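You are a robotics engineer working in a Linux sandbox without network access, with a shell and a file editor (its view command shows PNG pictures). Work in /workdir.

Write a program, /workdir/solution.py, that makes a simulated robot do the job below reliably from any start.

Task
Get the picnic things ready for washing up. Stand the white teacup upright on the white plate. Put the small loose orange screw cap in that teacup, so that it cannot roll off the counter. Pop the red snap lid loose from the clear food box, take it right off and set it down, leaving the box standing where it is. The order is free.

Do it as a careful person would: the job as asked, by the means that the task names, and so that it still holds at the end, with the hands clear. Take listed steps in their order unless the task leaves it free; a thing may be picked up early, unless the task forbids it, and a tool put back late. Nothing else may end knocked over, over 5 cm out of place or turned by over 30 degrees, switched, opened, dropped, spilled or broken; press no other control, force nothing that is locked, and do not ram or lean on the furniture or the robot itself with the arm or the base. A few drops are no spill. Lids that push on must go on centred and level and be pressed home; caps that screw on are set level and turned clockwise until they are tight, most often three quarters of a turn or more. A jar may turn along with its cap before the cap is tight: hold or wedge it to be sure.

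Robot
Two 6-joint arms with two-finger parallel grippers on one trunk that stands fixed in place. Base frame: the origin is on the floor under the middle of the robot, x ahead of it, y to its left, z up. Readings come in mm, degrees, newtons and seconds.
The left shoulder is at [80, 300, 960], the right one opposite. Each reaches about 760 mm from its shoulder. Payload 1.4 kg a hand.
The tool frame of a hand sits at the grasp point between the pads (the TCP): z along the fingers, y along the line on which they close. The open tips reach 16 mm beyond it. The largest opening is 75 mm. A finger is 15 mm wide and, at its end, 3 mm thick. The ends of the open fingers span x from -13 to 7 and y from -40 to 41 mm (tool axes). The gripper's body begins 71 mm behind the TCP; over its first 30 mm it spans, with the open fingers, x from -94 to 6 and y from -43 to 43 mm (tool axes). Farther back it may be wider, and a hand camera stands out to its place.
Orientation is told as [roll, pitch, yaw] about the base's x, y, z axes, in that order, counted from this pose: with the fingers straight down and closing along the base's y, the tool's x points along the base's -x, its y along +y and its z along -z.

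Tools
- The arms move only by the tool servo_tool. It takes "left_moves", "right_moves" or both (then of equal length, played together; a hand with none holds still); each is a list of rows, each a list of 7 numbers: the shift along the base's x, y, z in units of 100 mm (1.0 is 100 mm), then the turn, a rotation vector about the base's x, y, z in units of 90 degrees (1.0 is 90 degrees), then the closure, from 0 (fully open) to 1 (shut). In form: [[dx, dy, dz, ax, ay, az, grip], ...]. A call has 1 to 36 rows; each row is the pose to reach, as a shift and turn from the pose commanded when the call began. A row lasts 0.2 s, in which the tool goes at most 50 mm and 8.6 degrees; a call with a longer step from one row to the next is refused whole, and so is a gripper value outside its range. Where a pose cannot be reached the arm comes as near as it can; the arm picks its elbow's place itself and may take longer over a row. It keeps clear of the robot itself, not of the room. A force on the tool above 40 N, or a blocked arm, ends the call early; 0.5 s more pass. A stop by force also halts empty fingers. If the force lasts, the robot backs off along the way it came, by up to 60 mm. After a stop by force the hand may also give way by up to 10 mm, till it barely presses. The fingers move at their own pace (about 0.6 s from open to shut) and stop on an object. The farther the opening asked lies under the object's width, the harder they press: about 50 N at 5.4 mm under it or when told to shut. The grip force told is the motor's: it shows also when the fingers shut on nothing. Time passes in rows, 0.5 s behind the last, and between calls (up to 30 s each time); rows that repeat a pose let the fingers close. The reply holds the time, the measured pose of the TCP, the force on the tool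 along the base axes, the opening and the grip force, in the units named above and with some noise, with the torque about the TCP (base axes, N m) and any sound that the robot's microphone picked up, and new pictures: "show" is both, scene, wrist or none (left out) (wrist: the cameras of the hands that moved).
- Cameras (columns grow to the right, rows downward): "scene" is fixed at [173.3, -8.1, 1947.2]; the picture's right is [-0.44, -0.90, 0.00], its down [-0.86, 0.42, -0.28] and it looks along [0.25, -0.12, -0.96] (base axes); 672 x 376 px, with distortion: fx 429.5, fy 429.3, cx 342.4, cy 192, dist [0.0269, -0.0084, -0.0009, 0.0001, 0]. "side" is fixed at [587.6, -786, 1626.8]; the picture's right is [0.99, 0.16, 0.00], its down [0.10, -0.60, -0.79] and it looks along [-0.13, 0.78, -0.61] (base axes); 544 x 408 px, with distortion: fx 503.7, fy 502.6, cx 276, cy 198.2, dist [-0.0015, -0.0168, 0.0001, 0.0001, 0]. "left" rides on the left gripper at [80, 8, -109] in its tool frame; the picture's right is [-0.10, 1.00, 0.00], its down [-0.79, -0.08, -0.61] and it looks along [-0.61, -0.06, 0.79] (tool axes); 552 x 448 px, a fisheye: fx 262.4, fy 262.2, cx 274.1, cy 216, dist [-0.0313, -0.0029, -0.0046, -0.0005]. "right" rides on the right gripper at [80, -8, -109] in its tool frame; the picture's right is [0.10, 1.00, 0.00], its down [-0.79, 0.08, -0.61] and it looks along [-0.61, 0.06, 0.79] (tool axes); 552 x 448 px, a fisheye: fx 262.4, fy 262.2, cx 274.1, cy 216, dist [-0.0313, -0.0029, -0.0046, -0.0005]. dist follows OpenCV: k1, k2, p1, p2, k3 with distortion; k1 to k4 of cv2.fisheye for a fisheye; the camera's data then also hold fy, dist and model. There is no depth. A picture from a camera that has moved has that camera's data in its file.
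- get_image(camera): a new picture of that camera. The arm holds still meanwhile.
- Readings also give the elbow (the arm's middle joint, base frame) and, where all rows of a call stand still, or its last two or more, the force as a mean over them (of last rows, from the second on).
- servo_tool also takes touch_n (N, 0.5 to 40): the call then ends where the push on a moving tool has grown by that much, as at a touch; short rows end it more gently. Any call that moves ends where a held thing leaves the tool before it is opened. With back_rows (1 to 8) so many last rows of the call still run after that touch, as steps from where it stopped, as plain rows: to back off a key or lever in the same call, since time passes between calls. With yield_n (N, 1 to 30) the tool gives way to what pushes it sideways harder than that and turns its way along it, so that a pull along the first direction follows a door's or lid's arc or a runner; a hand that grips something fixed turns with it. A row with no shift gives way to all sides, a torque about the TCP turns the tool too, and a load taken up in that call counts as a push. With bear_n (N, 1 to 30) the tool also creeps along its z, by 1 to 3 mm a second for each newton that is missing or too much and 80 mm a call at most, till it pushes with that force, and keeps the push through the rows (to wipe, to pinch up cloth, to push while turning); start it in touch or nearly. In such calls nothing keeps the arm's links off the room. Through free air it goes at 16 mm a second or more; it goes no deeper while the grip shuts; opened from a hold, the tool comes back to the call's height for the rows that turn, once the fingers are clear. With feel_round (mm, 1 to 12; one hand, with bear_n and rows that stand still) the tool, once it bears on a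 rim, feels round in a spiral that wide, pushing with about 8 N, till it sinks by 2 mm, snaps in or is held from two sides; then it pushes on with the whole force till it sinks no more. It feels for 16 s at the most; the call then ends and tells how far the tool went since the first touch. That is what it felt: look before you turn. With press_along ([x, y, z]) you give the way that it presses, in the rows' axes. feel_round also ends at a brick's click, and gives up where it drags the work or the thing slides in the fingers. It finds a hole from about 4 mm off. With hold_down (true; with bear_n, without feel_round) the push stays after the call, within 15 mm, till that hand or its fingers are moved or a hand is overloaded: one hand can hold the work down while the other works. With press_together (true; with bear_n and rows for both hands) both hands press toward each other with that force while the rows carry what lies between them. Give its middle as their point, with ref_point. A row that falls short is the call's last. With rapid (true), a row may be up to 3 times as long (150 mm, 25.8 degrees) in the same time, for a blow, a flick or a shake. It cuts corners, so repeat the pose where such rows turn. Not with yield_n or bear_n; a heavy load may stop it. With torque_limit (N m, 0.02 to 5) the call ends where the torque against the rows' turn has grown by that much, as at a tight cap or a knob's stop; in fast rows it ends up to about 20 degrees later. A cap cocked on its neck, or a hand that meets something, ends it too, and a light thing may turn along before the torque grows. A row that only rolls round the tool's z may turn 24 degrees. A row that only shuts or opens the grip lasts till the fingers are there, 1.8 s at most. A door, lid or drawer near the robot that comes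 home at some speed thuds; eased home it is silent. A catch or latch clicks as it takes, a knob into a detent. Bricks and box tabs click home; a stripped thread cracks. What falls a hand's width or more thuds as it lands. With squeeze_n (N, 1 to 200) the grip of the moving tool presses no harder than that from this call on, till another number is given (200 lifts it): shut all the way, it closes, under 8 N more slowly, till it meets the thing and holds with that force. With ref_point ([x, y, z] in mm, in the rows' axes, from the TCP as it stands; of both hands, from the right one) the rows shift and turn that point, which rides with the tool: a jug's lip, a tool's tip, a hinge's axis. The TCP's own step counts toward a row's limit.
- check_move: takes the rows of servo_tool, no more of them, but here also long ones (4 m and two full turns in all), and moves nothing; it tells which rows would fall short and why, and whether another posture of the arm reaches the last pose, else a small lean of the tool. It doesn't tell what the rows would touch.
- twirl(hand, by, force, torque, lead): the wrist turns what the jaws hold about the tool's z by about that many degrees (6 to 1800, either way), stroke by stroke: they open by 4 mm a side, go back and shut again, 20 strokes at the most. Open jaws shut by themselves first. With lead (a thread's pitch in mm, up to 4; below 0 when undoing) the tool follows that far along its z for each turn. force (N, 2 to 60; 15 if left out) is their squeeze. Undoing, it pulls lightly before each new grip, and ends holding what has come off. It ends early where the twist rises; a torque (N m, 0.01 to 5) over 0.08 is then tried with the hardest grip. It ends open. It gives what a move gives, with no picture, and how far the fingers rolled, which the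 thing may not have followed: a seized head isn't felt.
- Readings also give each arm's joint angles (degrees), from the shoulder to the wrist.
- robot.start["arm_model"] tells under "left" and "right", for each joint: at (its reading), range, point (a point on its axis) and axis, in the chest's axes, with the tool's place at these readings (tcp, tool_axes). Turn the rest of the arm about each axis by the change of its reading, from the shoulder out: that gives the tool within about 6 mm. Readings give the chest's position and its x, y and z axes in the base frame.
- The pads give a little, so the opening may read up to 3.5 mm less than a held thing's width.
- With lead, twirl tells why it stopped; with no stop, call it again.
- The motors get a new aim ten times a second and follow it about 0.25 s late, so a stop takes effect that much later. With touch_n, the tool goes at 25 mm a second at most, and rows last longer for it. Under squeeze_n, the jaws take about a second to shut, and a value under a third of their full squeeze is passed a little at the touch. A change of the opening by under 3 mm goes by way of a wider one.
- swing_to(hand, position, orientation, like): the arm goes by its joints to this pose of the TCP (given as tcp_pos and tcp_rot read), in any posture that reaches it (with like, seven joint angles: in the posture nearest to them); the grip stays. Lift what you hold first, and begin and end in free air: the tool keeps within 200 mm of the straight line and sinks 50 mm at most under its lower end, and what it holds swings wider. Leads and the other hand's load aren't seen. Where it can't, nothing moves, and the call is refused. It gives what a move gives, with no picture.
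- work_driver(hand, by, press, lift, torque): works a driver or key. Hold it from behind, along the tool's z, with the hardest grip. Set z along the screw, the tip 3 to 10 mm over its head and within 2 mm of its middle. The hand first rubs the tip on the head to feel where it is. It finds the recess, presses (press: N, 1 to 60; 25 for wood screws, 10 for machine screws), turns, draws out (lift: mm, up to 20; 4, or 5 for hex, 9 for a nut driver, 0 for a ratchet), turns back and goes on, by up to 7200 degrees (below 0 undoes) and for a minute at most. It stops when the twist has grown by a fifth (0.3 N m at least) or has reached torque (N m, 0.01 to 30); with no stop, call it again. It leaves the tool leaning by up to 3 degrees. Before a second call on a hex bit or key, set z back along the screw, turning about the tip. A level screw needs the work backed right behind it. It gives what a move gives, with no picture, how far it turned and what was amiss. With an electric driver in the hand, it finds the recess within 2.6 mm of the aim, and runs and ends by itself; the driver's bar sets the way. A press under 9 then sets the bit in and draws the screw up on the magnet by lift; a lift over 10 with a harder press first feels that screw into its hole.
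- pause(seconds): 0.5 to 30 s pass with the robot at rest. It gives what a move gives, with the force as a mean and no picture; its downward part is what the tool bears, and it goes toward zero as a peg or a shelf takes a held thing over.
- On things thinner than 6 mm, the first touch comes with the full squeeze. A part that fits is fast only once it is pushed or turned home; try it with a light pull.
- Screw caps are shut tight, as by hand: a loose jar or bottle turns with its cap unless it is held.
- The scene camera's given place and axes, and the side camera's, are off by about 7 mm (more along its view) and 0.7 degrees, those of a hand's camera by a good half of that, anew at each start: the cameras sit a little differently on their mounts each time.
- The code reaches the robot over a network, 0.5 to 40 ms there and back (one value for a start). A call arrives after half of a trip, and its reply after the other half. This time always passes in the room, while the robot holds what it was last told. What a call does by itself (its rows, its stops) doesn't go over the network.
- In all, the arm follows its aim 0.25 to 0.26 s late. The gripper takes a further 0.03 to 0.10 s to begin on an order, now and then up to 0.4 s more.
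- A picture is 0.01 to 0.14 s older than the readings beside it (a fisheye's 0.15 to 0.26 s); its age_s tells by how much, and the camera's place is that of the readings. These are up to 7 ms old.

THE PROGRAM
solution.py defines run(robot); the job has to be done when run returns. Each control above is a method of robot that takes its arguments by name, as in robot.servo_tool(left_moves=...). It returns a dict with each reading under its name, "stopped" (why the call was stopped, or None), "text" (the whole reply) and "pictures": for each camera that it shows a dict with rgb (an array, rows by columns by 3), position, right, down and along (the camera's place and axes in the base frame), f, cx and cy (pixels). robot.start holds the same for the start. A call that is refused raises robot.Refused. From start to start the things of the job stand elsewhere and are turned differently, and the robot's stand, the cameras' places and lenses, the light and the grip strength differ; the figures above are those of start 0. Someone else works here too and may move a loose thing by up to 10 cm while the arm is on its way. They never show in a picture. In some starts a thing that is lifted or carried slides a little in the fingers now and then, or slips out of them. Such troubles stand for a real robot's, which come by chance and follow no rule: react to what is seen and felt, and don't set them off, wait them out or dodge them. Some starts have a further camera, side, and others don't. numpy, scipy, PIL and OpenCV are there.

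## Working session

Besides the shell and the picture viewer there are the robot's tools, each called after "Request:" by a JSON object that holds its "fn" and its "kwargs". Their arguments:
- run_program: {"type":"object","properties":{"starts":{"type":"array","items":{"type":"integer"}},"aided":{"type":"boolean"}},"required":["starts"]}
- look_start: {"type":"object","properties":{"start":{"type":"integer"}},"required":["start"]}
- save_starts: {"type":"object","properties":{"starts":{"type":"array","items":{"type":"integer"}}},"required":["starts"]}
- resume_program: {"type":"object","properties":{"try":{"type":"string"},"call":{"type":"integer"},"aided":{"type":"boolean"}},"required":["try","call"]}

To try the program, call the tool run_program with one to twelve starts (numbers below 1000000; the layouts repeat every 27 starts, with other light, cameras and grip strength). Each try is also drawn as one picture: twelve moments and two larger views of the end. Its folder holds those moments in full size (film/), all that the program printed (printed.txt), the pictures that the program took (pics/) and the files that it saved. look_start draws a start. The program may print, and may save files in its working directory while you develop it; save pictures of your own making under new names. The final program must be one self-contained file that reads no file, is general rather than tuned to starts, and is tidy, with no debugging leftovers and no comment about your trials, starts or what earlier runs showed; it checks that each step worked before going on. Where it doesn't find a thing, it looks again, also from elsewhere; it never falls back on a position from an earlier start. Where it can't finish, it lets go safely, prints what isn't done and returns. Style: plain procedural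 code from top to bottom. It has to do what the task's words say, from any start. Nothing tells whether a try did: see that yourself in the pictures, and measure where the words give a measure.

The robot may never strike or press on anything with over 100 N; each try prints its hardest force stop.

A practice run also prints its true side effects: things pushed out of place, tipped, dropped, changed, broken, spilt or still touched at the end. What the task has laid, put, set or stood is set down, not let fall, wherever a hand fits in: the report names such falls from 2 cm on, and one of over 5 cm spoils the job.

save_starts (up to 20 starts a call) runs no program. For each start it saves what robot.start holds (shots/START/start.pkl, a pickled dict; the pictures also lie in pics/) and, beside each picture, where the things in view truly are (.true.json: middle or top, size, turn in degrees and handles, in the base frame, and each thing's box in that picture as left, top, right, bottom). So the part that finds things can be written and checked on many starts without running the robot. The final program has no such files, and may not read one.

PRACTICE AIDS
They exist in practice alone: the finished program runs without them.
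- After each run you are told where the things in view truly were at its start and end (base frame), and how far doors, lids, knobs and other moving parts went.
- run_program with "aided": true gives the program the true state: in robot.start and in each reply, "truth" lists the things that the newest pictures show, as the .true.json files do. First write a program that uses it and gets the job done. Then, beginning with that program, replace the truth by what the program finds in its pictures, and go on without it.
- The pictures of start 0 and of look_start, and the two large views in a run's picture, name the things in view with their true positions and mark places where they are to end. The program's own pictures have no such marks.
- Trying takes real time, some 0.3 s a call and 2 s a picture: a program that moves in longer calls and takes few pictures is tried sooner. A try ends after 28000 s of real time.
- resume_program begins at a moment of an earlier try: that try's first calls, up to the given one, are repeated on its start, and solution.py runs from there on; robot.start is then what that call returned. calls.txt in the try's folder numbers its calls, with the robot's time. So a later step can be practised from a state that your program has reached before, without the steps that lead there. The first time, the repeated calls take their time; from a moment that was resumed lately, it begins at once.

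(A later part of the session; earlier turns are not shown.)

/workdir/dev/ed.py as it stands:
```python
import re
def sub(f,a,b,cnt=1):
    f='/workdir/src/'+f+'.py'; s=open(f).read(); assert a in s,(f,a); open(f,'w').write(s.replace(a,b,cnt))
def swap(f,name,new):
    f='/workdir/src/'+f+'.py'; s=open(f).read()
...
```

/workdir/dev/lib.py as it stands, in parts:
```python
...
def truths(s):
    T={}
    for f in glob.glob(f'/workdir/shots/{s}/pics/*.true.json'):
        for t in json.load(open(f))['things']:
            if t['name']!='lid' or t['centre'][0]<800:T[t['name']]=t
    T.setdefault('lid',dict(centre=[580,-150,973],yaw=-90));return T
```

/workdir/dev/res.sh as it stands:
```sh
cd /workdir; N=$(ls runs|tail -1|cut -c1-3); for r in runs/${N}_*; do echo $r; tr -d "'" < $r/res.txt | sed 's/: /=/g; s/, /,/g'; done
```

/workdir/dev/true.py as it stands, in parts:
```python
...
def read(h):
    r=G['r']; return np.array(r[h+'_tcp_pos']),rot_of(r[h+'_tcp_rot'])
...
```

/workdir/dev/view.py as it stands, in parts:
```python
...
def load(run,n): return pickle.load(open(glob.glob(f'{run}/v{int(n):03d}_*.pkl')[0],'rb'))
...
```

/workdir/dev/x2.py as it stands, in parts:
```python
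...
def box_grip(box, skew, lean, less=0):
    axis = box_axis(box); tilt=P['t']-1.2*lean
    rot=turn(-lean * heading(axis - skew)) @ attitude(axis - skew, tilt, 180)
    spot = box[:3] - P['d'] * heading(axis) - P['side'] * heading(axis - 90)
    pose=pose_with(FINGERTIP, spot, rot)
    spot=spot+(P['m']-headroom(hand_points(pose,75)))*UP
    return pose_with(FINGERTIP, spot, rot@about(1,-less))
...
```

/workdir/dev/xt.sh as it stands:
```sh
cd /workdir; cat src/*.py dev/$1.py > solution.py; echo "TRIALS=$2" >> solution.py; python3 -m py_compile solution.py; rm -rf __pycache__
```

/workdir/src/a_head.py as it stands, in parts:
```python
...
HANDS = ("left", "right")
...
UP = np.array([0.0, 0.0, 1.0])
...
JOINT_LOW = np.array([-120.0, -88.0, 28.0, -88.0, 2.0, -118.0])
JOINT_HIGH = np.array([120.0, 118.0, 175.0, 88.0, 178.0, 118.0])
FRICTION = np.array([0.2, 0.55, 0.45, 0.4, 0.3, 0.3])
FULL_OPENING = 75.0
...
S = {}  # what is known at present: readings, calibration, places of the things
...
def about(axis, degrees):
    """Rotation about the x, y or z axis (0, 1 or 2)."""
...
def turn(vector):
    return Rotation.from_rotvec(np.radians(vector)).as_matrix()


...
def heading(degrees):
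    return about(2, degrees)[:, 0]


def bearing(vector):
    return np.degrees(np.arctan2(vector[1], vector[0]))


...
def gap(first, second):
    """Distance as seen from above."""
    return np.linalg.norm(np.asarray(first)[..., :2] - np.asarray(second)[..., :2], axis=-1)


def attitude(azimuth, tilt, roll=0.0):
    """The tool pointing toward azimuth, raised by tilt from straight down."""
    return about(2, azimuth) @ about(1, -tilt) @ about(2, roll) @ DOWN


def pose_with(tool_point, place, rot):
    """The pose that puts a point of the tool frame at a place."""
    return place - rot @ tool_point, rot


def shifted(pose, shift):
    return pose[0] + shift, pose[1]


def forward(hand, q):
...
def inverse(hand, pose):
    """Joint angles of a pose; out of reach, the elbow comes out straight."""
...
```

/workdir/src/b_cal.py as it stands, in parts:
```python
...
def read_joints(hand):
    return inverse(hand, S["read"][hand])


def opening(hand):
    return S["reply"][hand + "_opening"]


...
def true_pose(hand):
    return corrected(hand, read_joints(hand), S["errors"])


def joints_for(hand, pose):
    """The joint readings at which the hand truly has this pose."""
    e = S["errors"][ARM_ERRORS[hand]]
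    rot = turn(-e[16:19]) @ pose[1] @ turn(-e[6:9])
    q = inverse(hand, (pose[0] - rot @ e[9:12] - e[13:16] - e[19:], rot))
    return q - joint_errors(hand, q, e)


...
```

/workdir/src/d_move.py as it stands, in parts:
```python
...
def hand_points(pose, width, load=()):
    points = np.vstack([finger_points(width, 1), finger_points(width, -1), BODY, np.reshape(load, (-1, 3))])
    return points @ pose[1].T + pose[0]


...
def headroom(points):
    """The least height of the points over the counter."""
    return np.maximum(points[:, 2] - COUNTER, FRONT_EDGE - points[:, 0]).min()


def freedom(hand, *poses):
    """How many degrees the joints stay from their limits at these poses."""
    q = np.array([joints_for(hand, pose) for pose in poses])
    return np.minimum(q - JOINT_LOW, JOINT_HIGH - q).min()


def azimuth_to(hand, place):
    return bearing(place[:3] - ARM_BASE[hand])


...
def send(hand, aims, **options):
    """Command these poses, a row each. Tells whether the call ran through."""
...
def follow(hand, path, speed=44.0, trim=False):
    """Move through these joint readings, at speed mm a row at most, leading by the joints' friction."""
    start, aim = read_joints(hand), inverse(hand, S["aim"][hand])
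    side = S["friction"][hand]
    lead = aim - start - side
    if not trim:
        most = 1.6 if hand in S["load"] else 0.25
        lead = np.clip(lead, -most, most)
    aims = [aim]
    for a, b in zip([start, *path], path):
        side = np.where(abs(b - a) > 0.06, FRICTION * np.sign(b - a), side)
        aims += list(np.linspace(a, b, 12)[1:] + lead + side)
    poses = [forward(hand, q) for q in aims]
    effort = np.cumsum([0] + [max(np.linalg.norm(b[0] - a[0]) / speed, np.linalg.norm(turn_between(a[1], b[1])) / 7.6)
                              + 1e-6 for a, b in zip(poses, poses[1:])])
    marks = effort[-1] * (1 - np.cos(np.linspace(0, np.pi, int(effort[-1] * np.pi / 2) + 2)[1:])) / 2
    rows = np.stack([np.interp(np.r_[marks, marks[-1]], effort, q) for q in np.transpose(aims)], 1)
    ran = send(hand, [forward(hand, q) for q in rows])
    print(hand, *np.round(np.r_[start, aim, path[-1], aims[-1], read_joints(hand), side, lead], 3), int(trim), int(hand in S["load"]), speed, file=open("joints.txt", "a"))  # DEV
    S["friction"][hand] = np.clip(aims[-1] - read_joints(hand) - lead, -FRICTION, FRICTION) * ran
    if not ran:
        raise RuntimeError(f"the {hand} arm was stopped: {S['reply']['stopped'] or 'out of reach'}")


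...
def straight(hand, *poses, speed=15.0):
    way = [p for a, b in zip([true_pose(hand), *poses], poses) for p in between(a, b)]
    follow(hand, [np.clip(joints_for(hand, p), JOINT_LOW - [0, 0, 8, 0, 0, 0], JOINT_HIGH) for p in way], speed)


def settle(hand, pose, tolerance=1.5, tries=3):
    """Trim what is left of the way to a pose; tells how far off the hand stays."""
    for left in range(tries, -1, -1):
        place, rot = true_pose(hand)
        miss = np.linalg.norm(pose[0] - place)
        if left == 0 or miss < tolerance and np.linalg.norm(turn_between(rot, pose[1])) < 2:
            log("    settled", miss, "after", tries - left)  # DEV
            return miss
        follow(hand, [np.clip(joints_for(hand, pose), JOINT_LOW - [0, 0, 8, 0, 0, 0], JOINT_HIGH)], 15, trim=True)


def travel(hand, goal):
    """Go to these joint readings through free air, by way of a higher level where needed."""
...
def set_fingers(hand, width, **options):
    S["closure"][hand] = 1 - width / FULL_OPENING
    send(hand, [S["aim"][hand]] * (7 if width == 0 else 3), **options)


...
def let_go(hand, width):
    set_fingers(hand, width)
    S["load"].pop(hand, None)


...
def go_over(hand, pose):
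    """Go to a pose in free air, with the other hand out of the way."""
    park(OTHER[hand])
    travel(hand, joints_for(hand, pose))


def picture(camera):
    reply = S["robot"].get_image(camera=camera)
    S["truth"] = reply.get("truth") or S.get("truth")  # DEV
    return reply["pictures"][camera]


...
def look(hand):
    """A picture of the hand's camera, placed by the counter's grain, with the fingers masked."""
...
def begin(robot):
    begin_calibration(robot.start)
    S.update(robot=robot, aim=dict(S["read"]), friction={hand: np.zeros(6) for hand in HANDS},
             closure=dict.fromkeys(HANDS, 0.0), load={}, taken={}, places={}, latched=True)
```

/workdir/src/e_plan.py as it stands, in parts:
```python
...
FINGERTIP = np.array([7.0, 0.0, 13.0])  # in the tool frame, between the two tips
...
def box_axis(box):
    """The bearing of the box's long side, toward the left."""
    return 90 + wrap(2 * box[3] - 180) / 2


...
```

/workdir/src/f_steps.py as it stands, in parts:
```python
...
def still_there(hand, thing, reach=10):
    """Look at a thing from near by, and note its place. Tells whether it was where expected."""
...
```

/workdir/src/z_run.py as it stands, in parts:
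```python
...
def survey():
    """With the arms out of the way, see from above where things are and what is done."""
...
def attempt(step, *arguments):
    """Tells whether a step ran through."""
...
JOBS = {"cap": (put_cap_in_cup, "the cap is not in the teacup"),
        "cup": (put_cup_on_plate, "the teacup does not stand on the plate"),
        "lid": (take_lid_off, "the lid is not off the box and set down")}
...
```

```bash
cd /workdir; for r in runs/037_* runs/038_* runs/039_*; do echo $r; tr -d "'" < $r/res.txt | sed 's/: /=/g; s/, /,/g'; done; grep -h "heard" runs/037_start6/log.txt | cut -c1-170 | head -30
```

```text
runs/037_start16
{} tips [-46,7,12] 67.5 7.5 7.4 6.8 6.2P 5.4 4.4 2.6 1.4 LATCHED [-1,7] 2
{sq=45} tips [-46,6,13] 68.0 8.1 7.7 7.4P 6.0 4.5 3.8 3.3 LATCHED [-1,8] 2
{back=0.8} tips [-43,5,14] 67.3 7.3 6.8 5.9 5.0 3.8 1.2 1.0 7.8 LATCHED [0,10] 3
{h=11} tips [-46,5,15] 66.9 6.9 6.8 6.3 5.3 4.0 2.9 0.3 LATCHED [-2,4] 3
{h=11} ERR the right arm was stopped=stopped in row 5 (right hand)=the force on the tool 
{back=-1} tips [-44,5,15] 65.7 5.4 5.5 4.4 4.0 2.9 1.8 8.1 LATCHED [7,25] 1
{tilt=40,d=43} tips [-51,8,15] 64.7 4.7 5.0 4.9 4.9 4.9 4.6 4.5 4.3 3.8 3.7 2.6 1.9 1.3 9.6 LATCHED [8,44] 3
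{sink=0.5} ERR the right arm was stopped=stopped in row 3 (right hand)=the force on the tool 
{sink=3} tips [-44,5,13] 71.5 1.4 0.7P 0.0^ 9.2^ ok [1,2] 0
{d=42} tips [-32,3,14] 69.4 9.4 9.0 8.3 7.6P^ 6.3 4.2^ 3.5 1.0^ ok [3,14] 4
{h=7} tips [-46,7,11] 66.9 6.9^ 6.8^ 6.7^ 5.8 5.6P^ 3.3 3.0 0.5 ok [3,9] 3
{side=3} tips [-46,2,15] 67.4 7.3^ 6.5 5.5^ 5.2 2.8 0.0^ LATCHED [9,14] 3
{side=9} tips [-47,8,14] 69.6 8.8 8.7 8.0 7.5P 5.8^ 4.9 3.0^ 1.9^ ok [-2,18] 5
runs/037_start6
{} tips [-46,5,12] 70.5 0.5 9.6 9.3 8.2P 7.2 5.2 3.6 1.6 LATCHED [1,19] 3
{sq=45} tips [-47,5,14] 68.1 8.0 7.7 5.4 5.0 4.2 2.6P 2.2 0.7^ ok [6,19] 3
{back=0.8} tips [-46,6,13] 68.3 8.2^ 8.4^ 7.8 6.0^ 4.8 4.0 1.9 0.0^ LATCHED [3,5] 3
{h=11} tips [-47,6,14] 68.8 8.8^ 8.7^ 7.7 7.0P 5.9 4.0^ 2.6 0.8^ ok [2,10] 4
{back=-1} tips [-49,5,14] 67.5 7.3^ 7.2^ 7.1^ 5.9 5.0 3.1 2.0^ 0.0 LATCHED [5,23] 5
{tilt=40,d=43} tips [-43,5,18] 69.3 9.3^ 9.3^ 9.0^ 8.9^ 8.5^ 8.1^ 6.6^ 4.9^ 3.9^ 2.6^ 1.6 9.2 LATCHED [8,17] 1
{tilt=40,d=43} ERR the right arm was stopped=stopped in row 7 (right hand)=the force on the tool 
{sink=0.5} tips [-46,7,13] 68.0 8.0^ 7.7^ 6.3^ 6.3 4.5 2.5 1.0 8.4 LATCHED [2,8] 6
{sink=3} tips [-48,3,12] 67.9 7.9^ 7.9 7.9^ 7.3 6.1P^ 4.9 3.8 2.9 0.3^ ok [5,15] 4
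{d=42} tips [-41,6,13] 70.9 0.8^ 9.9^ 9.1P 7.5^ 5.8^ 4.6^ 2.9^ ok [1,7] 2
{h=7} tips [-49,6,12] 69.6 9.3^ 9.3^ 8.9^ 7.4 6.8 4.6 3.4^ 1.6 0.0 LATCHED [2,32] 6
{side=3} tips [-47,4,14] 68.3 8.3^ 7.2 6.5^ 6.2 4.4^ 3.6 0.4 LATCHED [8,17] 4
{side=9} tips [-47,8,12] 68.6 8.5^ 8.3^ 7.2 7.0 6.1P 4.2^ 2.5^ 0.1^ ok [0,18] 3
runs/038_start16
{} tips [-33,6,14] 68.2 8.3 8.2 7.7P^0 7.0^-1 6.1^0 5.3^0 3.3^0 1.4^0 LATCHED [1,9] 0
{sq=50} tips [-41,8,12] 69.5 9.5 9.4 8.8 8.5P^3 8.5^5 ok [-1,7] -1
{sq=50} ERR the right arm was stopped=out of reach
{d=37} tips [-34,10,11] 0.4 LATCHED [1,13] 0
{tilt=40,h=16} tips [-38,10,15] 0.2 LATCHED [0,18] -1
{ax=22} tips [-37,15,11] 0.2 LATCHED [-2,17] -3
{h=16} tips [-39,12,15] 0.7 LATCHED [2,11] 14
{h=16} ERR the right arm was stopped=stopped in row 8 (right hand)=the force on the tool 
{sink=5} ERR the right arm was stopped=out of reach
{dl=4} ERR the right arm was stopped=out of reach
{side=12} ERR the right arm was stopped=out of reach
{skew=28} ERR the right arm was stopped=out of reach
{deg=4,sink=5} ERR the right arm was stopped=out of reach
{sq=15} ERR the right arm was stopped=out of reach
runs/038_start6
{} tips [-36,8,12] 69.5 9.5 9.5 8.7P^0 8.8^0 6.3^0 4.9^0 2.9^0 2.1^0 LATCHED [1,5] 1
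{sq=50} tips [-38,9,13] 68.9 9.0 8.9 8.6 7.8P^0 6.7^-1 5.2^-1 4.2^0 2.0^0 0.0^1 LATCHED [3,16] 1
{d=37} tips [-36,10,12] 67.7 7.7 8.0 7.2 6.6 6.3P^0 4.8^0 3.4^0 0.8^0 LATCHED [1,12] 1
{tilt=40,h=16} tips [-41,9,16] 69.3 9.2 9.1 8.3 7.7 6.6 6.1P^-1 5.4^-1 4.1^-1 2.7^-1 1.5^0 9.2^-1 LATCHED [5,18] 2
{ax=22} tips [-40,9,12] 66.8 6.7 6.6 6.6 6.2 5.3P^0 1.3 0.6 LATCHED [3,10] 1
{h=16} tips [-41,9,18] 66.7 6.5 6.1P^-1 5.2^-1 4.3^0 3.0^0 2.0^0 0.4^0 LATCHED [1,9] 2
{sink=5} tips [-41,9,13] 68.3 8.1 8.0 7.2 6.9 4.3 4.3 2.9 1.4 0.1 LATCHED [3,18] 2
{dl=4} tips [-40,9,14] 68.1 7.9 7.2 6.2 5.6 4.6 3.3 1.3 0.2 LATCHED [-2,9] 2
{side=12} tips [-40,11,12] 65.2 5.2 5.1 5.0 5.0 4.6 3.5 1.8 0.4 LATCHED [0,9] 0
{skew=28} tips [-41,8,11] 68.8 8.7 8.7 8.3 8.2 7.2 5.8P^0 5.0^5 ok [3,10] -2
{deg=4,sink=5} tips [-42,10,12] 69.8 9.3 7.6P^1 6.2^1 2.7^2 8.8^2 ok [2,23] 2
{sq=15} tips [-41,9,12] 69.9 9.9 9.4 9.0 7.3 5.7 5.2 3.1 1.5 9.8 LATCHED [-2,17] 2
runs/039_start16
{} (24.5,2) tips [-44,6,24] 35.1 LATCHED [8,21] 0
{sq=25} (24.5,2) tips [-45,5,24] 70.7 0.7 0.7 0.6P^0 0.5^0 9.5^0 8.0^0 7.4^0 6.3^0 LATCHED [2,2] -1
{d=51} (22.5,3) tips [-51,7,23] 66.2 6.2 6.1 5.8 5.7 5.7 5.6P^-1 5.1^0 4.4^0 3.8^-1 2.0^0 1.1^0 LATCHED [2,7] 1
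{t=49,d=51} (23.5,1) tips [-48,10,30] 34.4 LATCHED [9,21] 0
{t=49,d=51} ERR the right arm was stopped=out of reach
{t=44} (22.5,0) tips [-46,5,23] 35.3 LATCHED [5,21] -11
{t=44} ERR the right arm was stopped=out of reach
{m=9} (22.5,0) tips [-48,7,30] 65.8 5.7 5.4 5.3 5.3 5.1 5.0 5.0P^0 4.4^0 3.6^0 2.5^0 1.2^0 1.0^0 LATCHED [-2,9] 1
{m=9} ERR the right arm was stopped=stopped in row 20 (right hand)=the held thing left t
{m=2} (22.5,0) tips [-51,8,26] 42.1 LATCHED [6,20] 1
{m=2} ERR the right arm was stopped=out of reach
{sink=0.7} (22.5,0) tips [-43,6,29] 35.7 LATCHED [1,28] 15
{sink=3.5} (22.5,0) tips [-46,7,27] 71.1 0.8 0.7 0.6 0.4 0.2 0.0P^2 9.9^2 8.9^2 8.1^2 7.8^3 6.2^3 ok [4,13] 0
{sink=3.5} ERR the right arm was stopped=out of reach
{} (22.5,0) tips [-43,6,30] 0.1 LATCHED [0,13] -4
runs/039_start6
{} (25.5,0) tips [-47,8,26] 39.5 LATCHED [8,36] 5
{sq=25} (24.5,0) tips [-48,6,27] 70.8 0.5 0.4 0.4 0.3 9.8 9.5P^0 8.5^5 ok [4,4] -2
{d=51} (25.5,0) tips [-52,6,26] 39.8 LATCHED [5,24] 4
{t=49,d=51} (25.5,0) tips [-50,8,32] 34.4 LATCHED [15,27] 0
{t=44} (24.5,0) tips [-49,7,22] 42.3 LATCHED [13,27] -6
{m=9} (25.5,0) tips [-48,7,28] 43.2 LATCHED [16,30] -6
{m=2} (25.5,0) tips [-49,7,26] 32.8 LATCHED [5,30] 4
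{sink=0.7} (22.5,0) tips [-50,6,27] 34.0 LATCHED [6,32] 5
{sink=3.5} (23.5,0) tips [-46,7,27] 35.7 LATCHED [10,29] 0
{} ERR the box is no longer where it was
      r t 35.1 [580.3, -349.9, 932.4] open 68.2 F [-5.0, 0.5, 0.6]  heard: pop
      r t 42.3 [581.6, -348.5, 932.5] open 75.0 F [-3.3, -0.9, 3.3]  heard: snap
      r t 100.8 [582.8, -342.5, 933.8] open 62.6 F [-5.3, 0.7, 1.7]  heard: pop
      r t 122.3 [596.9, -278.8, 992.9] open 7.9 F [5.3, -1.1, 5.8]  heard: snap
      r t 240.7 [581.9, -352.4, 934.4] open 67.0 F [0.0, -1.2, 1.4]  heard: pop
      r t 265.7 [595.4, -286.3, 993.1] open 7.3 F [4.1, -0.3, 6.6]  heard: snap
      r t 520.2 [585.8, -347.1, 932.5] open 66.1 F [-3.4, -0.8, 3.1]  heard: pop | stops so far: 1, the hardest at 40 N
      r t 546.3 [604.8, -280.6, 993.8] open 6.6 F [5.3, -0.7, 7.0]  heard: snap | stops so far: 1, the hardest at 40 N
      r t 606.4 [579.6, -346.8, 932.8] open 69.1 F [2.8, -2.8, 3.9]  heard: pop | stops so far: 1, the hardest at 40 N
      r t 632.1 [585.4, -282.5, 1028.1] open 8.6 F [-6.9, -1.0, -2.9]  heard: snap | stops so far: 1, the hardest at 40 N
      r t 823.1 [582.1, -342.4, 933.1] open 66.1 F [0.5, -1.5, 1.6]  heard: pop | stops so far: 1, the hardest at 40 N
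      r t 847.3 [595.0, -277.1, 993.5] open 9.2 F [3.8, 0.2, 5.6]  heard: snap | stops so far: 1, the hardest at 40 N
      r t 873.6 [589.8, -329.0, 933.8] open 69.8 F [-5.8, 1.5, -0.4]  heard: pop | stops so far: 1, the hardest at 40 N
      r t 876.6 [579.8, -345.4, 932.8] open 69.5 F [2.4, 0.4, -0.8]  heard: snap | stops so far: 1, the hardest at 40 N
```

```bash
cd /workdir; python3 - <<'E'
import json,glob
f=sorted(glob.glob('shots/16/pics/*scene.true.json'))[0]
d=json.load(open(f))
for t in (d if isinstance(d,list) else d.get('things',d)):
    if t['name'] in('lid','food box'): print(t)
E
sed -n '/^POP/,/POPPED/p' runs/036_start16/log.txt | head -60 | grep -v "look \|picture" | cut -c1-170
```

```text
{'name': 'food box', 'centre': [580.0, -350.0, 944.0], 'size': [162.0, 90.0, 61.0], 'yaw': -90.0, 'tilt': 0, 'foot_top_z': [914.0, 975.0]}
{'name': 'lid', 'centre': [580.0, -350.0, 973.0], 'size': [170.0, 98.0, 17.0], 'yaw': -90.0, 'tilt': 0, 'foot_top_z': [965.0, 982.0], 'box': [192, 108, 254, 191]}
POP
      r t 86.8 [541.1, -455.3, 949.8] open 75.1 F [-5.8, 4.3, -1.6]  
      r t 88.7 [550.5, -439.0, 934.1] open 75.1 F [3.7, -4.2, 4.3]  
      r t 90.6 [554.9, -423.1, 933.9] open 75.1 F [2.2, -4.5, 2.6]  
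      r t 91.5 [555.8, -419.6, 933.5] open 75.1 F [-2.2, 1.0, -0.6]  
      r t 92.4 [556.0, -420.3, 933.1] open 75.1 F [-6.7, 4.5, -0.7]  
    settled 1.7 after 2
      r t 94.9 [557.5, -418.5, 933.7] open 75.1 F [5.0, -6.4, 3.4]  
      r t 95.8 [559.4, -410.1, 933.6] open 75.1 F [-3.9, 1.7, -0.7]  
      r t 97.0 [560.1, -411.1, 933.1] open 75.1 F [-7.4, 4.0, -0.4]  
    settled 3.6 after 2
      r t 97.9 [560.1, -411.2, 933.1] open 75.1 F [-6.2, 3.6, -0.9]  
  TIPS [-4.5, -43.1, 12.7] open 75.1 box [580.0, -347.0, 944.0] -89.0 0
      r t 100.2 [560.8, -411.6, 933.6] open 70.4 F [-7.7, 4.1, 0.0]  
      r t 102.2 [560.9, -411.7, 933.6] open 70.1 F [-4.5, 2.3, 0.4]  
      r t 103.2 [560.1, -411.8, 934.0] open 69.8 F [-11.9, 6.5, 0.3]  
      r t 104.6 [559.9, -411.6, 934.1] open 69.2 F [-5.3, 2.7, 0.1]  heard: pop
      r t 105.5 [559.8, -411.8, 933.7] open 68.9 F [5.7, -4.6, 4.2]  
      r t 107.0 [559.3, -412.0, 933.5] open 67.9 F [1.4, -3.2, 2.5]  
  POPPED 4 False 67.9
POP
      r t 130.9 [543.7, -453.2, 949.7] open 75.0 F [-3.6, 2.1, -0.1]  
      r t 132.9 [551.7, -435.9, 934.5] open 75.0 F [-2.5, 1.4, 1.7]  
      r t 134.8 [558.0, -421.4, 934.2] open 75.0 F [4.8, -4.7, 3.1]  
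      r t 135.7 [559.2, -414.3, 935.5] open 75.0 F [2.1, -1.2, 1.1]  
      r t 136.7 [559.3, -415.9, 934.7] open 74.9 F [4.9, -3.4, 2.8]  
    settled 3.7 after 2
      r t 138.9 [559.5, -412.1, 934.4] open 75.0 F [3.2, -2.1, -0.2]  
      r t 140.0 [559.6, -410.8, 933.5] open 75.0 F [-8.1, 3.4, -1.3]  
    settled 0.9 after 1
      r t 140.9 [559.9, -409.3, 933.5] open 75.0 F [-4.6, 1.0, -0.3]  
  TIPS [-4.9, -44.8, 13.2] open 75.0 box [579.0, -346.0, 944.0] -89.0 0
      r t 143.1 [559.8, -409.3, 933.2] open 70.1 F [-3.7, 1.3, -0.1]  
      r t 145.0 [560.9, -408.8, 933.2] open 69.4 F [4.3, -2.4, 3.1]  
      r t 146.4 [560.2, -408.6, 934.2] open 69.0 F [-7.3, 3.7, -0.1]  
      r t 147.9 [559.9, -408.7, 933.6] open 68.5 F [-2.9, 1.5, 0.6]  
      r t 149.3 [560.1, -408.6, 933.6] open 68.0 F [4.5, -4.0, 3.2]  
      r t 150.8 [560.6, -408.8, 933.6] open 65.7 F [5.2, -5.0, 3.9]  
      r t 152.2 [560.4, -408.9, 933.5] open 65.4 F [5.6, -4.8, 4.4]  
      r t 153.7 [559.4, -409.4, 933.2] open 63.7 F [4.9, -4.4, 4.7]  
  POPPED 6 True 63.7
POP
      r t 177.0 [545.9, -449.5, 948.9] open 75.0 F [-6.5, 4.5, -1.1]  
```

```bash
cd /workdir; grep -h -B2 "out of reach" runs/039_start16/log.txt | cut -c1-330 | head -14; python3 - <<'E'
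import pickle
s=pickle.load(open('shots/16/start.pkl','rb'))
m=s['arm_model']['right']
print(m.keys() if isinstance(m,dict) else m)
for j in (m['joints'] if 'joints' in m else []): print(j)
E
```

```text
      r t 201.4 [582.7, -418.3, 958.4] open 73.7 F [4.1, 1.1, 13.1]  
      r t 203.1 [572.8, -420.4, 962.2] open 73.9 F [1.3, 8.6, 13.9]  
TROUBLE the right arm was stopped: out of reach
--
      r t 265.8 [583.8, -417.4, 958.6] open 74.0 F [5.8, 0.6, 14.0]  stops so far: 1, the hardest at 61 N
      r t 266.9 [578.9, -415.1, 956.2] open 73.9 F [6.8, -1.1, 15.7]  stops so far: 1, the hardest at 61 N
TROUBLE the right arm was stopped: out of reach
--
      r t 427.2 [583.5, -416.9, 957.3] open 73.8 F [5.9, 0.9, 13.4]  stops so far: 2, the hardest at 61 N
      r t 428.7 [578.5, -417.5, 958.2] open 73.5 F [7.6, 0.7, 17.0]  stops so far: 2, the hardest at 61 N
TROUBLE the right arm was stopped: out of reach
--
      r t 573.2 [581.4, -417.5, 956.7] open 74.0 F [-0.3, 3.5, 11.2]  stops so far: 3, the hardest at 73 N
      r t 574.5 [576.3, -417.9, 958.3] open 73.7 F [0.6, 6.7, 11.7]  stops so far: 3, the hardest at 73 N
dict_keys(['at', 'range', 'point', 'axis', 'slides', 'tcp', 'tool_axes'])
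```

```bash
cd /workdir; cat dev/lib.py; cat > /tmp/t1.py <<'E'
exec(open('/workdir/dev/lib.py').read())
S.update(errors=np.zeros(50),slack={h:np.zeros(6) for h in HANDS},places={})
log=lambda *a:None
for y in (-150,-200,-250,-300,-350):
    box=np.array([580,y,914,90.])
    for skew in (18,22.5,27,32):
        print(y,skew,[inverse('right',box_grip(box,skew,0,t)).round().astype(int).tolist() for t in (50,36,22)])
E
python3 /tmp/t1.py
```

```text
import os,glob,json,time,sys
os.chdir('/tmp')
for f in sorted(glob.glob('/workdir/src/*.py')):exec(compile(open(f).read(),f,'exec'))
np.set_printoptions(suppress=True,linewidth=200,precision=2)
LOG=sys.stdout
def shot(s): return pickle.load(open(f'/workdir/shots/{s}/start.pkl','rb'))
def truths(s):
    T={}
    for f in glob.glob(f'/workdir/shots/{s}/pics/*.true.json'):
        for t in json.load(open(f))['things']:
            if t['name']!='lid' or t['centre'][0]<800:T[t['name']]=t
    T.setdefault('lid',dict(centre=[580,-150,973],yaw=-90));return T
-150 18 [[-7, 45, 75, 47, 139, -107], [-4, 45, 66, 59, 125, -107], [-1, 48, 53, 72, 111, -109]]
-150 22.5 [[-7, 41, 83, 38, 138, -114], [-4, 41, 73, 53, 124, -112], [0, 45, 59, 67, 110, -114]]
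-150 27 [[-6, 37, 90, 30, 136, -120], [-3, 38, 79, 47, 123, -118], [0, 42, 64, 63, 109, -119]]
-150 32 [[-6, 34, 97, 21, 133, -128], [-3, 34, 85, 41, 121, -125], [1, 39, 70, 59, 108, -125]]
-200 18 [[-13, 50, 67, 58, 140, -97], [-10, 49, 60, 66, 126, -99], [-7, 51, 49, 76, 112, -102]]
-200 22.5 [[-13, 45, 76, 48, 139, -105], [-10, 44, 68, 59, 125, -105], [-6, 47, 56, 71, 111, -107]]
-200 27 [[-13, 40, 84, 39, 138, -112], [-10, 40, 75, 53, 124, -111], [-6, 43, 62, 67, 110, -112]]
-200 32 [[-12, 36, 92, 30, 136, -119], [-9, 37, 81, 47, 123, -117], [-6, 40, 67, 62, 110, -118]]
-250 18 [[-19, 56, 55, 70, 140, -89], [-16, 54, 50, 75, 126, -92], [-12, 55, 40, 82, 112, -96]]
-250 22.5 [[-19, 50, 66, 59, 140, -96], [-16, 49, 59, 67, 126, -98], [-12, 51, 49, 76, 112, -101]]
-250 27 [[-19, 45, 75, 50, 139, -103], [-16, 44, 67, 60, 125, -104], [-12, 47, 56, 71, 111, -106]]
-250 32 [[-18, 40, 84, 40, 138, -111], [-16, 40, 75, 53, 124, -110], [-12, 43, 62, 67, 111, -112]]
-300 18 [[-24, 68, 33, 87, 140, -80], [-22, 65, 30, 88, 126, -85], [-18, 69, 14, 97, 112, -90]]
-300 22.5 [[-24, 58, 51, 73, 140, -87], [-22, 56, 46, 77, 126, -91], [-18, 58, 35, 85, 112, -95]]
-300 27 [[-24, 52, 63, 62, 140, -94], [-22, 51, 56, 69, 126, -97], [-18, 53, 46, 78, 112, -100]]
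-300 32 [[-24, 46, 74, 51, 139, -102], [-21, 46, 65, 61, 125, -103], [-18, 48, 54, 72, 111, -105]]
-350 18 [[-29, 78, 14, 101, 139, -73], [-27, 73, 14, 99, 126, -79], [-23, 70, 14, 99, 112, -84]]
-350 22.5 [[-29, 77, 14, 97, 139, -79], [-27, 73, 14, 97, 126, -85], [-23, 69, 14, 97, 112, -89]]
-350 27 [[-30, 62, 43, 78, 140, -86], [-27, 61, 37, 82, 126, -90], [-23, 66, 20, 93, 112, -94]]
-350 32 [[-30, 54, 58, 64, 140, -94], [-27, 53, 51, 72, 126, -96], [-23, 56, 39, 81, 112, -100]]
```

```bash
cd /workdir; python3 - <<'E'
import pickle
s=pickle.load(open('shots/16/start.pkl','rb'))
m=s['arm_model']['right']
print(m['at'],m['range'])
E
grep -h -A3 "t 201.4" runs/039_start16/log.txt | cut -c1-200; grep -n "" runs/039_start16/calls.txt | sed -n 1,3p | cut -c1-200; ls runs/039_start16 | head -20
cat > /tmp/t1.py <<'E'
exec(open('/workdir/dev/lib.py').read())
for s in range(27):
    T=truths(s)
    print(s,[ (n[:4],np.array(T[n]['centre'][:2]).astype(int).tolist()) for n in ('lid','side plate','teacup','orange bottle cap') if n in T])
E
python3 /tmp/t1.py
```

```text
[-36.19, 1.29, 0.0, 90.7, 87.32, 89.73, -35.95] [[-148.0, 173.0], [-88.0, 118.0], [0.0, 0.0], [2.0, 175.0], [-88.0, 88.0], [2.0, 178.0], [-118.0, 118.0]]
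      r t 201.4 [582.7, -418.3, 958.4] open 73.7 F [4.1, 1.1, 13.1]  
      r t 203.1 [572.8, -420.4, 962.2] open 73.9 F [1.3, 8.6, 13.9]  
TROUBLE the right arm was stopped: out of reach
   travel right lift 0 spare 3.0 to [-42.0, 2.0, 91.0, 82.0, 90.0, 0.0]
1:1 3.3 s servo_tool
2:2 5.8 s servo_tool
3:3 5.8 s get_image
calls.txt
film
film.png
joints.txt
log.txt
pics
printed.txt
res.txt
solution.py
0 [('lid', [580, -250]), ('side', [620, -10]), ('teac', [444, 112]), ('oran', [481, -83])]
1 [('lid', [580, -250]), ('side', [620, -10]), ('teac', [494, 277]), ('oran', [471, -185])]
2 [('lid', [580, -150]), ('side', [620, 90]), ('teac', [500, 328]), ('oran', [479, -137])]
3 [('lid', [580, -200]), ('side', [540, 109]), ('teac', [607, 277]), ('oran', [496, -64])]
4 [('lid', [580, -250]), ('side', [558, 15]), ('teac', [522, 211]), ('oran', [464, -189])]
5 [('lid', [580, -300]), ('side', [629, -100]), ('teac', [578, 220]), ('oran', [499, -262])]
6 [('lid', [580, -300]), ('side', [639, -99]), ('teac', [476, 152]), ('oran', [497, -252])]
7 [('lid', [580, -250]), ('side', [497, 22]), ('teac', [520, 261]), ('oran', [458, -195])]
8 [('lid', [580, -250]), ('side', [640, -42]), ('teac', [558, 203]), ('oran', [455, -73])]
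9 [('lid', [580, -250]), ('side', [620, -10]), ('teac', [517, 234]), ('oran', [491, -219])]
10 [('lid', [580, -250]), ('side', [620, -10]), ('teac', [535, 225]), ('oran', [483, -238])]
11 [('lid', [580, -150]), ('side', [620, 90]), ('teac', [561, 267]), ('oran', [469, -92])]
12 [('lid', [580, -250]), ('side', [614, -55]), ('teac', [526, 207]), ('oran', [481, -97])]
13 [('lid', [580, -150]), ('side', [620, 90]), ('teac', [511, 342]), ('oran', [447, -127])]
14 [('lid', [580, -200]), ('side', [551, 77]), ('teac', [524, 295]), ('oran', [466, -118])]
15 [('lid', [580, -200]), ('side', [620, 40]), ('teac', [483, 258]), ('oran', [481, 2])]
16 [('lid', [580, -350]), ('side', [620, -110]), ('teac', [464, 68]), ('oran', [467, -342])]
17 [('lid', [580, -250]), ('side', [648, -44]), ('teac', [490, 219]), ('oran', [496, -9])]
18 [('lid', [580, -250]), ('side', [620, -10]), ('teac', [598, 205]), ('oran', [453, -63])]
19 [('lid', [580, -250]), ('side', [640, -56]), ('teac', [528, 245]), ('oran', [454, -73])]
20 [('lid', [580, -200]), ('side', [620, 40]), ('teac', [491, 318]), ('oran', [451, -77])]
21 [('lid', [580, -200]), ('side', [500, 103]), ('teac', [554, 327]), ('oran', [450, -188])]
22 [('lid', [580, -250]), ('side', [527, 58]), ('teac', [579, 277]), ('oran', [573, -132])]
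23 [('lid', [580, -250]), ('side', [620, -10]), ('teac', [593, 173]), ('oran', [467, -77])]
24 [('lid', [580, -250]), ('side', [553, 36]), ('teac', [603, 247]), ('oran', [442, -154])]
25 [('lid', [580, -250]), ('side', [522, 0]), ('teac', [505, 270]), ('oran', [504, -176])]
26 [('lid', [580, -150]), ('side', [620, 90]), ('teac', [534, 281]), ('oran', [476, -158])]
```

```bash
cd /workdir; cp -r src dev/src_bak3; python3 - <<'E'
exec(open('dev/ed.py').read())
sub('src/d_move.py','''    ran = send(hand, [forward(hand, q) for q in rows])''','''    ran = send(hand, [forward(hand, q) for q in np.clip(rows, *JOINT_STOPS)])''')
sub('src/d_move.py','''    follow(hand, [np.clip(joints_for(hand, p), JOINT_LOW - [0, 0, 8, 0, 0, 0], JOINT_HIGH) for p in way], speed)''','''    follow(hand, [np.clip(joints_for(hand, p), *JOINT_STOPS) for p in way], speed)''')
sub('src/d_move.py','''[np.clip(joints_for(hand, pose), JOINT_LOW - [0, 0, 8, 0, 0, 0], JOINT_HIGH)], 15''','''[np.clip(joints_for(hand, pose), *JOINT_STOPS)], 15''')
sub('src/a_head.py','''FRICTION = np''','''JOINT_STOPS = JOINT_LOW + [0, 0.3, -9, 0.3, 0.3, 0.3], JOINT_HIGH - 0.3
FRICTION = np''')
E
cat > dev/x2.py <<'E'
P0=dict(m=5.,d=47.5,side=6.5,t=40,sq=25,s1=0,s2=0,back=0.,deg=2.,post=3,clear=0,skew=22.5,ease=0,up=10)
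P=dict(P0)
def box_grip(box, skew, lean, less=0):
    axis = box_axis(box); tilt=P['t']-1.2*lean
    rot=turn(-lean * heading(axis - skew)) @ attitude(axis - skew, tilt, 180)
    spot = box[:3] - P['d'] * heading(axis) - P['side'] * heading(axis - 90)
    pose=pose_with(FINGERTIP, spot, rot)
    spot=spot+(P['m']-headroom(hand_points(pose,75)))*UP
    return pose_with(FINGERTIP, spot, rot@about(1,-less))
def box_approach(box):
    def cost(option):
        free = freedom("right", box_grip(box, *option), box_grip(box, *option, 14))
        return abs(option[0] - P['skew']) + 2 * option[1] + 4 * max(0, 5 - free)
    skew, lean = min(((P['skew'] + more, lean) for more in range(-6, 10) for lean in range(4)), key=cost)
    ahead, way = heading(box_axis(box) - skew), []
    for back, height, more in ((62, 70, 24), (45, 12, 8), (25, 0, 3), (8, 0, 0), (0, 0, 0)):
        poses = [shifted(box_grip(box, skew + s, lean), height * UP - back * ahead) for s in np.linspace(0, more, 7)]
        way.append(max(poses, key=lambda pose: min(freedom("right", pose), 6)))
    S['way']=(skew,lean)
    return way
def tr():
    T={t["name"]:t for t in S["truth"] if t["centre"][0]<800}
    return T.get("food box"),T.get("lid")
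def lever(hand,sink,deg):
    place, rot = S["aim"][hand]
    tips = place + rot @ FINGERTIP - sink * UP - P['back'] * heading(bearing(rot[:, 2]))
    rocked = pose_with(FINGERTIP, tips, rot @ about(1, -deg))
    return send(hand, [forward(hand,np.clip(inverse(hand, rocked),*JOINT_STOPS))] * 2)
def grab(hand):
    S["closure"][hand] = 0
    for _ in range(3):
        go_over(hand, box_approach(S["places"]["box"])[0])
        if still_there(hand, "box", 15): break
    way = box_approach(S["places"]["box"])
    for stage, speed in enumerate((15, 12, 8, 4), 1):
        straight(hand, way[stage], speed=speed)
        if stage > 2: settle(hand, way[stage], 1.5, tries=2)
        if stage==2: look(hand)
    if P['clear']: follow(hand, [read_joints(hand)])
    return way
def leave(hand,way):
    let_go(hand, FULL_OPENING)
    straight(hand, *[shifted(p,3*UP) for p in way[3::-1]], speed=12)
    for _ in range(2):
        if still_there(hand, "box", 15):break
def restore(hand,home):
    box=S["places"]["box"]
    if gap(box,home)>10 or abs(box_axis(box)-box_axis(home))>3:
        P.update(P0); way=grab(hand); set_fingers(hand,0,squeeze_n=12)
        box=S["places"]["box"];R=about(2,box_axis(home)-box_axis(box)); p,r=true_pose(hand)
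        goal=(home[:3]+R@(p-box[:3]),R@r); straight(hand,goal,speed=6); settle(hand,goal,2,2)
        S["places"]["box"]=home.copy(); leave(hand,box_approach(home))
def relatch(hand):
    box=S["places"]["box"]
    for dy in (0,-35,35):
        if S["latched"]:return
        S["closure"][hand]=.9
        at=lambda z:pose_with(FINGERTIP,box[:3]+[0,dy,68+z],attitude(azimuth_to(hand,box),42))
        travel(hand,joints_for(hand,at(25)))
        try: straight(hand,at(-13),speed=8)
        except RuntimeError: pass
        straight(hand,at(35))
def trial(hand,**kw):
    P.update(P0);P.update(kw)
    way=grab(hand); b0=tr()[0]
    tips=lambda:(true_pose(hand)[0]+true_pose(hand)[1]@FINGERTIP-S["places"]["box"][:3])@about(2,box_axis(S["places"]["box"]))
    def see():
        picture(hand); b,l=tr()
        return "(%d/%d z%d)"%(l["centre"][2]-b["centre"][2]-29,b["centre"][2]-944,round(tips()[2])) if b and l else "(?)"
    t0=tips()
    for squeeze in (6,P['sq']):
        if opening(hand) > 60: set_fingers(hand, 0, squeeze_n=squeeze)
    seq=[f"{opening(hand):.1f}"+"P"*(not S["latched"])];left=P['post']
    for _ in range(14):
        left-=not S["latched"]
        if left<0 or opening(hand)<61: break
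        was=S["latched"]; ok=lever(hand,P['s1'] if was else P['s2'],P['deg'])
        seq.append(f"{opening(hand):.1f}"[1:]+"P"*(was and not S["latched"])+"S"*(not was and S["latched"])+("" if S["latched"] else see())+"!"*(not ok))
        if not ok:break
    if S["latched"]: seq.append(see())
    elif P['ease']:
        set_fingers(hand,min(75,opening(hand)+P['ease'])); seq.append("E"+"S"*S["latched"]+see())
        if P['up'] and not S["latched"]:
            lever(hand,-P['up'],0); seq.append("U"+"S"*S["latched"]+see())
    leave(hand,way); b=tr()[0]
    print(kw,S['way'],t0.round().astype(int).tolist()," ".join(seq),"LATCHED" if S["latched"] else "ok",(np.array(b["centre"])-b0["centre"])[:2].astype(int).tolist(),int(b["yaw"]-b0["yaw"]),file=open("res.txt","a"))
def keep(cam,name):return cam
def run(robot):
    begin(robot)
    S.update(done=dict.fromkeys(JOBS, False), lid_lifted=False, cup_passed=False)
    survey(); hand="right"; S["focus"]="box lid"
    go_over(hand, box_approach(S["places"]["box"])[0]); still_there(hand, "box", 15); home=S["places"]["box"].copy()
    for kw in TRIALS:
        try:
            trial(hand,**kw); relatch(hand)
            if not S["latched"]: print("no relatch");break
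            restore(hand,home)
        except RuntimeError as e:
            print(kw,"ERR",str(e)[:80],file=open("res.txt","a")); attempt(let_go_safely,hand); survey(); attempt(relatch,hand); attempt(restore,hand,home)
E
sh dev/xt.sh x2 "[{},dict(s2=-2,ease=5),dict(s2=-4,ease=5),dict(s1=-1,s2=-2,ease=5),dict(s1=1,s2=-3,ease=5),dict(s2=-2,ease=5,t=46),dict(s2=-3,post=2,ease=4,sq=35),dict(s1=-2,s2=-3,ease=5)]"
```

```text
Traceback (most recent call last):
  File "<stdin>", line 2, in <module>
  File "<string>", line 3, in sub
FileNotFoundError: [Errno 2] No such file or directory: '/workdir/src/src/d_move.py.py'
```

Request:
{"fn": "run_program", "kwargs": {"starts": [6,7], "aided": true}}

```text
start 6: the program crashed; ended at 28 s after 18 calls; force stops 0; side effects: food box is still touched; picture: runs/041_start6/film.png
truly, at the start (base frame, mm): teacup middle [476.0, 152.0, 945.0], turned 160.0 degrees; side plate middle [639.0, -99.0, 924.0], turned 179.0 degrees; orange bottle cap middle [497.0, -252.0, 922.0], turned -13.0 degrees; food box middle [580.0, -300.0, 944.0], turned -90.0 degrees; blue snack bag middle [482.0, 556.0, 940.0], turned 166.0 degrees; lid middle [580.0, -300.0, 973.0], turned -90.0 degrees; towel drawer middle [629.0, 349.0, 783.0], slid to -0.0 (shut 0.0, open 450.0)
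truly, at the end (base frame, mm): teacup middle [476.0, 152.0, 945.0], turned 160.0 degrees; side plate middle [639.0, -99.0, 924.0], turned 179.0 degrees; orange bottle cap middle [497.0, -252.0, 922.0], turned -13.0 degrees; food box middle [580.0, -295.0, 944.0], turned -89.0 degrees; lid middle [580.0, -295.0, 973.0], turned -89.0 degrees; kitchen scale tare button middle [694.0, -425.0, 933.0], slid to -0.0 (shut 0.0, open 2.0); kitchen scale middle [780.0, -370.0, 923.0], turned -90.0 degrees; slice of bread middle [719.0, -570.0, 933.0]; bread board middle [720.0, -570.0, 920.0], turned -90.0 degrees; blue snack bag middle [482.0, 556.0, 940.0], turned 166.0 degrees; kettle switch middle [783.0, -138.0, 952.0], turned to 0.0 degrees (shut 0.0, open 14.0); cereal bowl middle [920.0, -550.0, 948.0], turned -90.0 degrees; kettle middle [880.0, -113.0, 1028.0], turned -90.0 degrees; jar of rice middle [965.0, -300.0, 993.0], turned -90.0 degrees; kettle base middle [880.0, -82.0, 925.0], turned -90.0 degrees; oil bottle middle [975.0, -410.0, 1023.0], turned -90.0 degrees
truly, parts that move: towel drawer slides from 0 (shut) to 450 (open) mm: -0 at the start, -0 to -0 on the way, -0 at the end; kitchen scale tare button slides from 0 (shut) to 2 (open) mm: -0 at the start, -0 to -0 on the way, -0 at the end; kettle switch turns from 0 (shut) to 14 (open) degrees: 0 at the start, 0 to 0 on the way, 0 at the end; toaster cancel button slides from 0 (shut) to 2 (open) mm: -0 at the start, -0 to -0 on the way, -0 at the end; toaster browning dial turns from 0 (shut) to 250 (open) degrees: 100 at the start, 100 to 100 on the way, 100 at the end
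Traceback (most recent call last):
  File "solution.py", line 1574, in run
    trial(hand,**kw); relatch(hand)
    ~~~~~^^^^^^^^^^^
  File "solution.py", line 1556, in trial
    was=S["latched"]; ok=lever(hand,P['s1'] if was else P['s2'],P['deg'])
                         ~~~~~^^^^^^^^^^^^^^^^^^^^^^^^^^^^^^^^^^^^^^^^^^^
  File "solution.py", line 1507, in lever
    return send(hand, [forward(hand,np.clip(inverse(hand, rocked),*JOINT_STOPS))] * 2)
                                                                   ^^^^^^^^^^^
NameError: name 'JOINT_STOPS' is not defined

start 7: the program crashed; ended at 26 s after 16 calls; force stops 0; side effects: food box is still touched; picture: runs/041_start7/film.png
truly, at the start (base frame, mm): teacup middle [520.0, 261.0, 945.0], turned 80.0 degrees; side plate middle [497.0, 22.0, 924.0], turned 67.0 degrees; orange bottle cap middle [458.0, -195.0, 922.0], turned -107.0 degrees; food box middle [580.0, -250.0, 944.0], turned -90.0 degrees; blue snack bag middle [482.0, 606.0, 940.0], turned 166.0 degrees; lid middle [580.0, -250.0, 973.0], turned -90.0 degrees; towel drawer middle [629.0, 399.0, 783.0], slid to -0.0 (shut 0.0, open 450.0)
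truly, at the end (base frame, mm): teacup middle [520.0, 261.0, 945.0], turned 80.0 degrees; side plate middle [497.0, 22.0, 924.0], turned 67.0 degrees; orange bottle cap middle [458.0, -195.0, 922.0], turned -107.0 degrees; food box middle [580.0, -249.0, 944.0], turned -91.0 degrees; lid middle [580.0, -249.0, 973.0], turned -91.0 degrees; kitchen scale tare button middle [694.0, -375.0, 933.0], slid to -0.0 (shut 0.0, open 2.0); kitchen scale middle [780.0, -320.0, 923.0], turned -90.0 degrees; slice of bread middle [719.0, -520.0, 933.0]; bread board middle [720.0, -520.0, 920.0], turned -90.0 degrees; blue snack bag middle [482.0, 606.0, 940.0], turned 166.0 degrees; kettle switch middle [783.0, -88.0, 952.0], turned to 0.0 degrees (shut 0.0, open 14.0); egg middle [920.0, -500.0, 943.0], turned -90.0 degrees; cereal bowl middle [920.0, -500.0, 948.0], turned -90.0 degrees; jar of rice middle [965.0, -250.0, 993.0], turned -90.0 degrees; kettle middle [880.0, -63.0, 1028.0], turned -90.0 degrees; oil bottle middle [975.0, -360.0, 1023.0], turned -90.0 degrees
truly, parts that move: towel drawer slides from 0 (shut) to 450 (open) mm: -0 at the start, -0 to -0 on the way, -0 at the end; kitchen scale tare button slides from 0 (shut) to 2 (open) mm: -0 at the start, -0 to -0 on the way, -0 at the end; kettle switch turns from 0 (shut) to 14 (open) degrees: 0 at the start, 0 to 0 on the way, 0 at the end; toaster cancel button slides from 0 (shut) to 2 (open) mm: -0 at the start, -0 to -0 on the way, -0 at the end; toaster browning dial turns from 0 (shut) to 250 (open) degrees: 100 at the start, 100 to 100 on the way, 100 at the end
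Traceback (most recent call last):
  File "solution.py", line 1574, in run
    trial(hand,**kw); relatch(hand)
    ~~~~~^^^^^^^^^^^
  File "solution.py", line 1556, in trial
    was=S["latched"]; ok=lever(hand,P['s1'] if was else P['s2'],P['deg'])
                         ~~~~~^^^^^^^^^^^^^^^^^^^^^^^^^^^^^^^^^^^^^^^^^^^
  File "solution.py", line 1507, in lever
    return send(hand, [forward(hand,np.clip(inverse(hand, rocked),*JOINT_STOPS))] * 2)
                                                                   ^^^^^^^^^^^
NameError: name 'JOINT_STOPS' is not defined
```

```bash
cd /workdir; sh dev/res.sh
```

```text
runs/041_start6
runs/041_start7
dev/res.sh: line 1: runs/041_start6/res.txt: No such file or directory
dev/res.sh: line 1: runs/041_start7/res.txt: No such file or directory
```

```bash
cd /workdir; cat dev/ed.py; python3 - <<'E'
exec(open('dev/ed.py').read())
sub('d_move','''    ran = send(hand, [forward(hand, q) for q in rows])''','''    ran = send(hand, [forward(hand, q) for q in np.clip(rows, *JOINT_STOPS)])''')
sub('d_move','''    follow(hand, [np.clip(joints_for(hand, p), JOINT_LOW - [0, 0, 8, 0, 0, 0], JOINT_HIGH) for p in way], speed)''','''    follow(hand, [np.clip(joints_for(hand, p), *JOINT_STOPS) for p in way], speed)''')
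sub('d_move','''[np.clip(joints_for(hand, pose), JOINT_LOW - [0, 0, 8, 0, 0, 0], JOINT_HIGH)], 15''','''[np.clip(joints_for(hand, pose), *JOINT_STOPS)], 15''')
sub('a_head','''FRICTION = np''','''JOINT_STOPS = JOINT_LOW + [0, 0.3, -9, 0.3, 0.3, 0.3], JOINT_HIGH - 0.3
FRICTION = np''')
E
sh dev/xt.sh x2 "[{},dict(s2=-2,ease=5),dict(s2=-4,ease=5),dict(s1=-1,s2=-2,ease=5),dict(s1=1,s2=-3,ease=5),dict(s2=-2,ease=5,t=46),dict(s2=-3,post=2,ease=4,sq=35),dict(s1=-2,s2=-3,ease=5)]"; grep -c JOINT_STOPS solution.py
```

```text
import re
def sub(f,a,b,cnt=1):
    f='/workdir/src/'+f+'.py'; s=open(f).read(); assert a in s,(f,a); open(f,'w').write(s.replace(a,b,cnt))
def swap(f,name,new):
    f='/workdir/src/'+f+'.py'; s=open(f).read()
    m=re.search(r'^def '+name+r'\([^\n]*\n(?:(?:[ ][^\n]*)?\n)*',s,re.M)
    open(f,'w').write(s[:m.start()]+(new.strip('\n')+'\n\n\n' if new else '')+s[m.end():])
5
```

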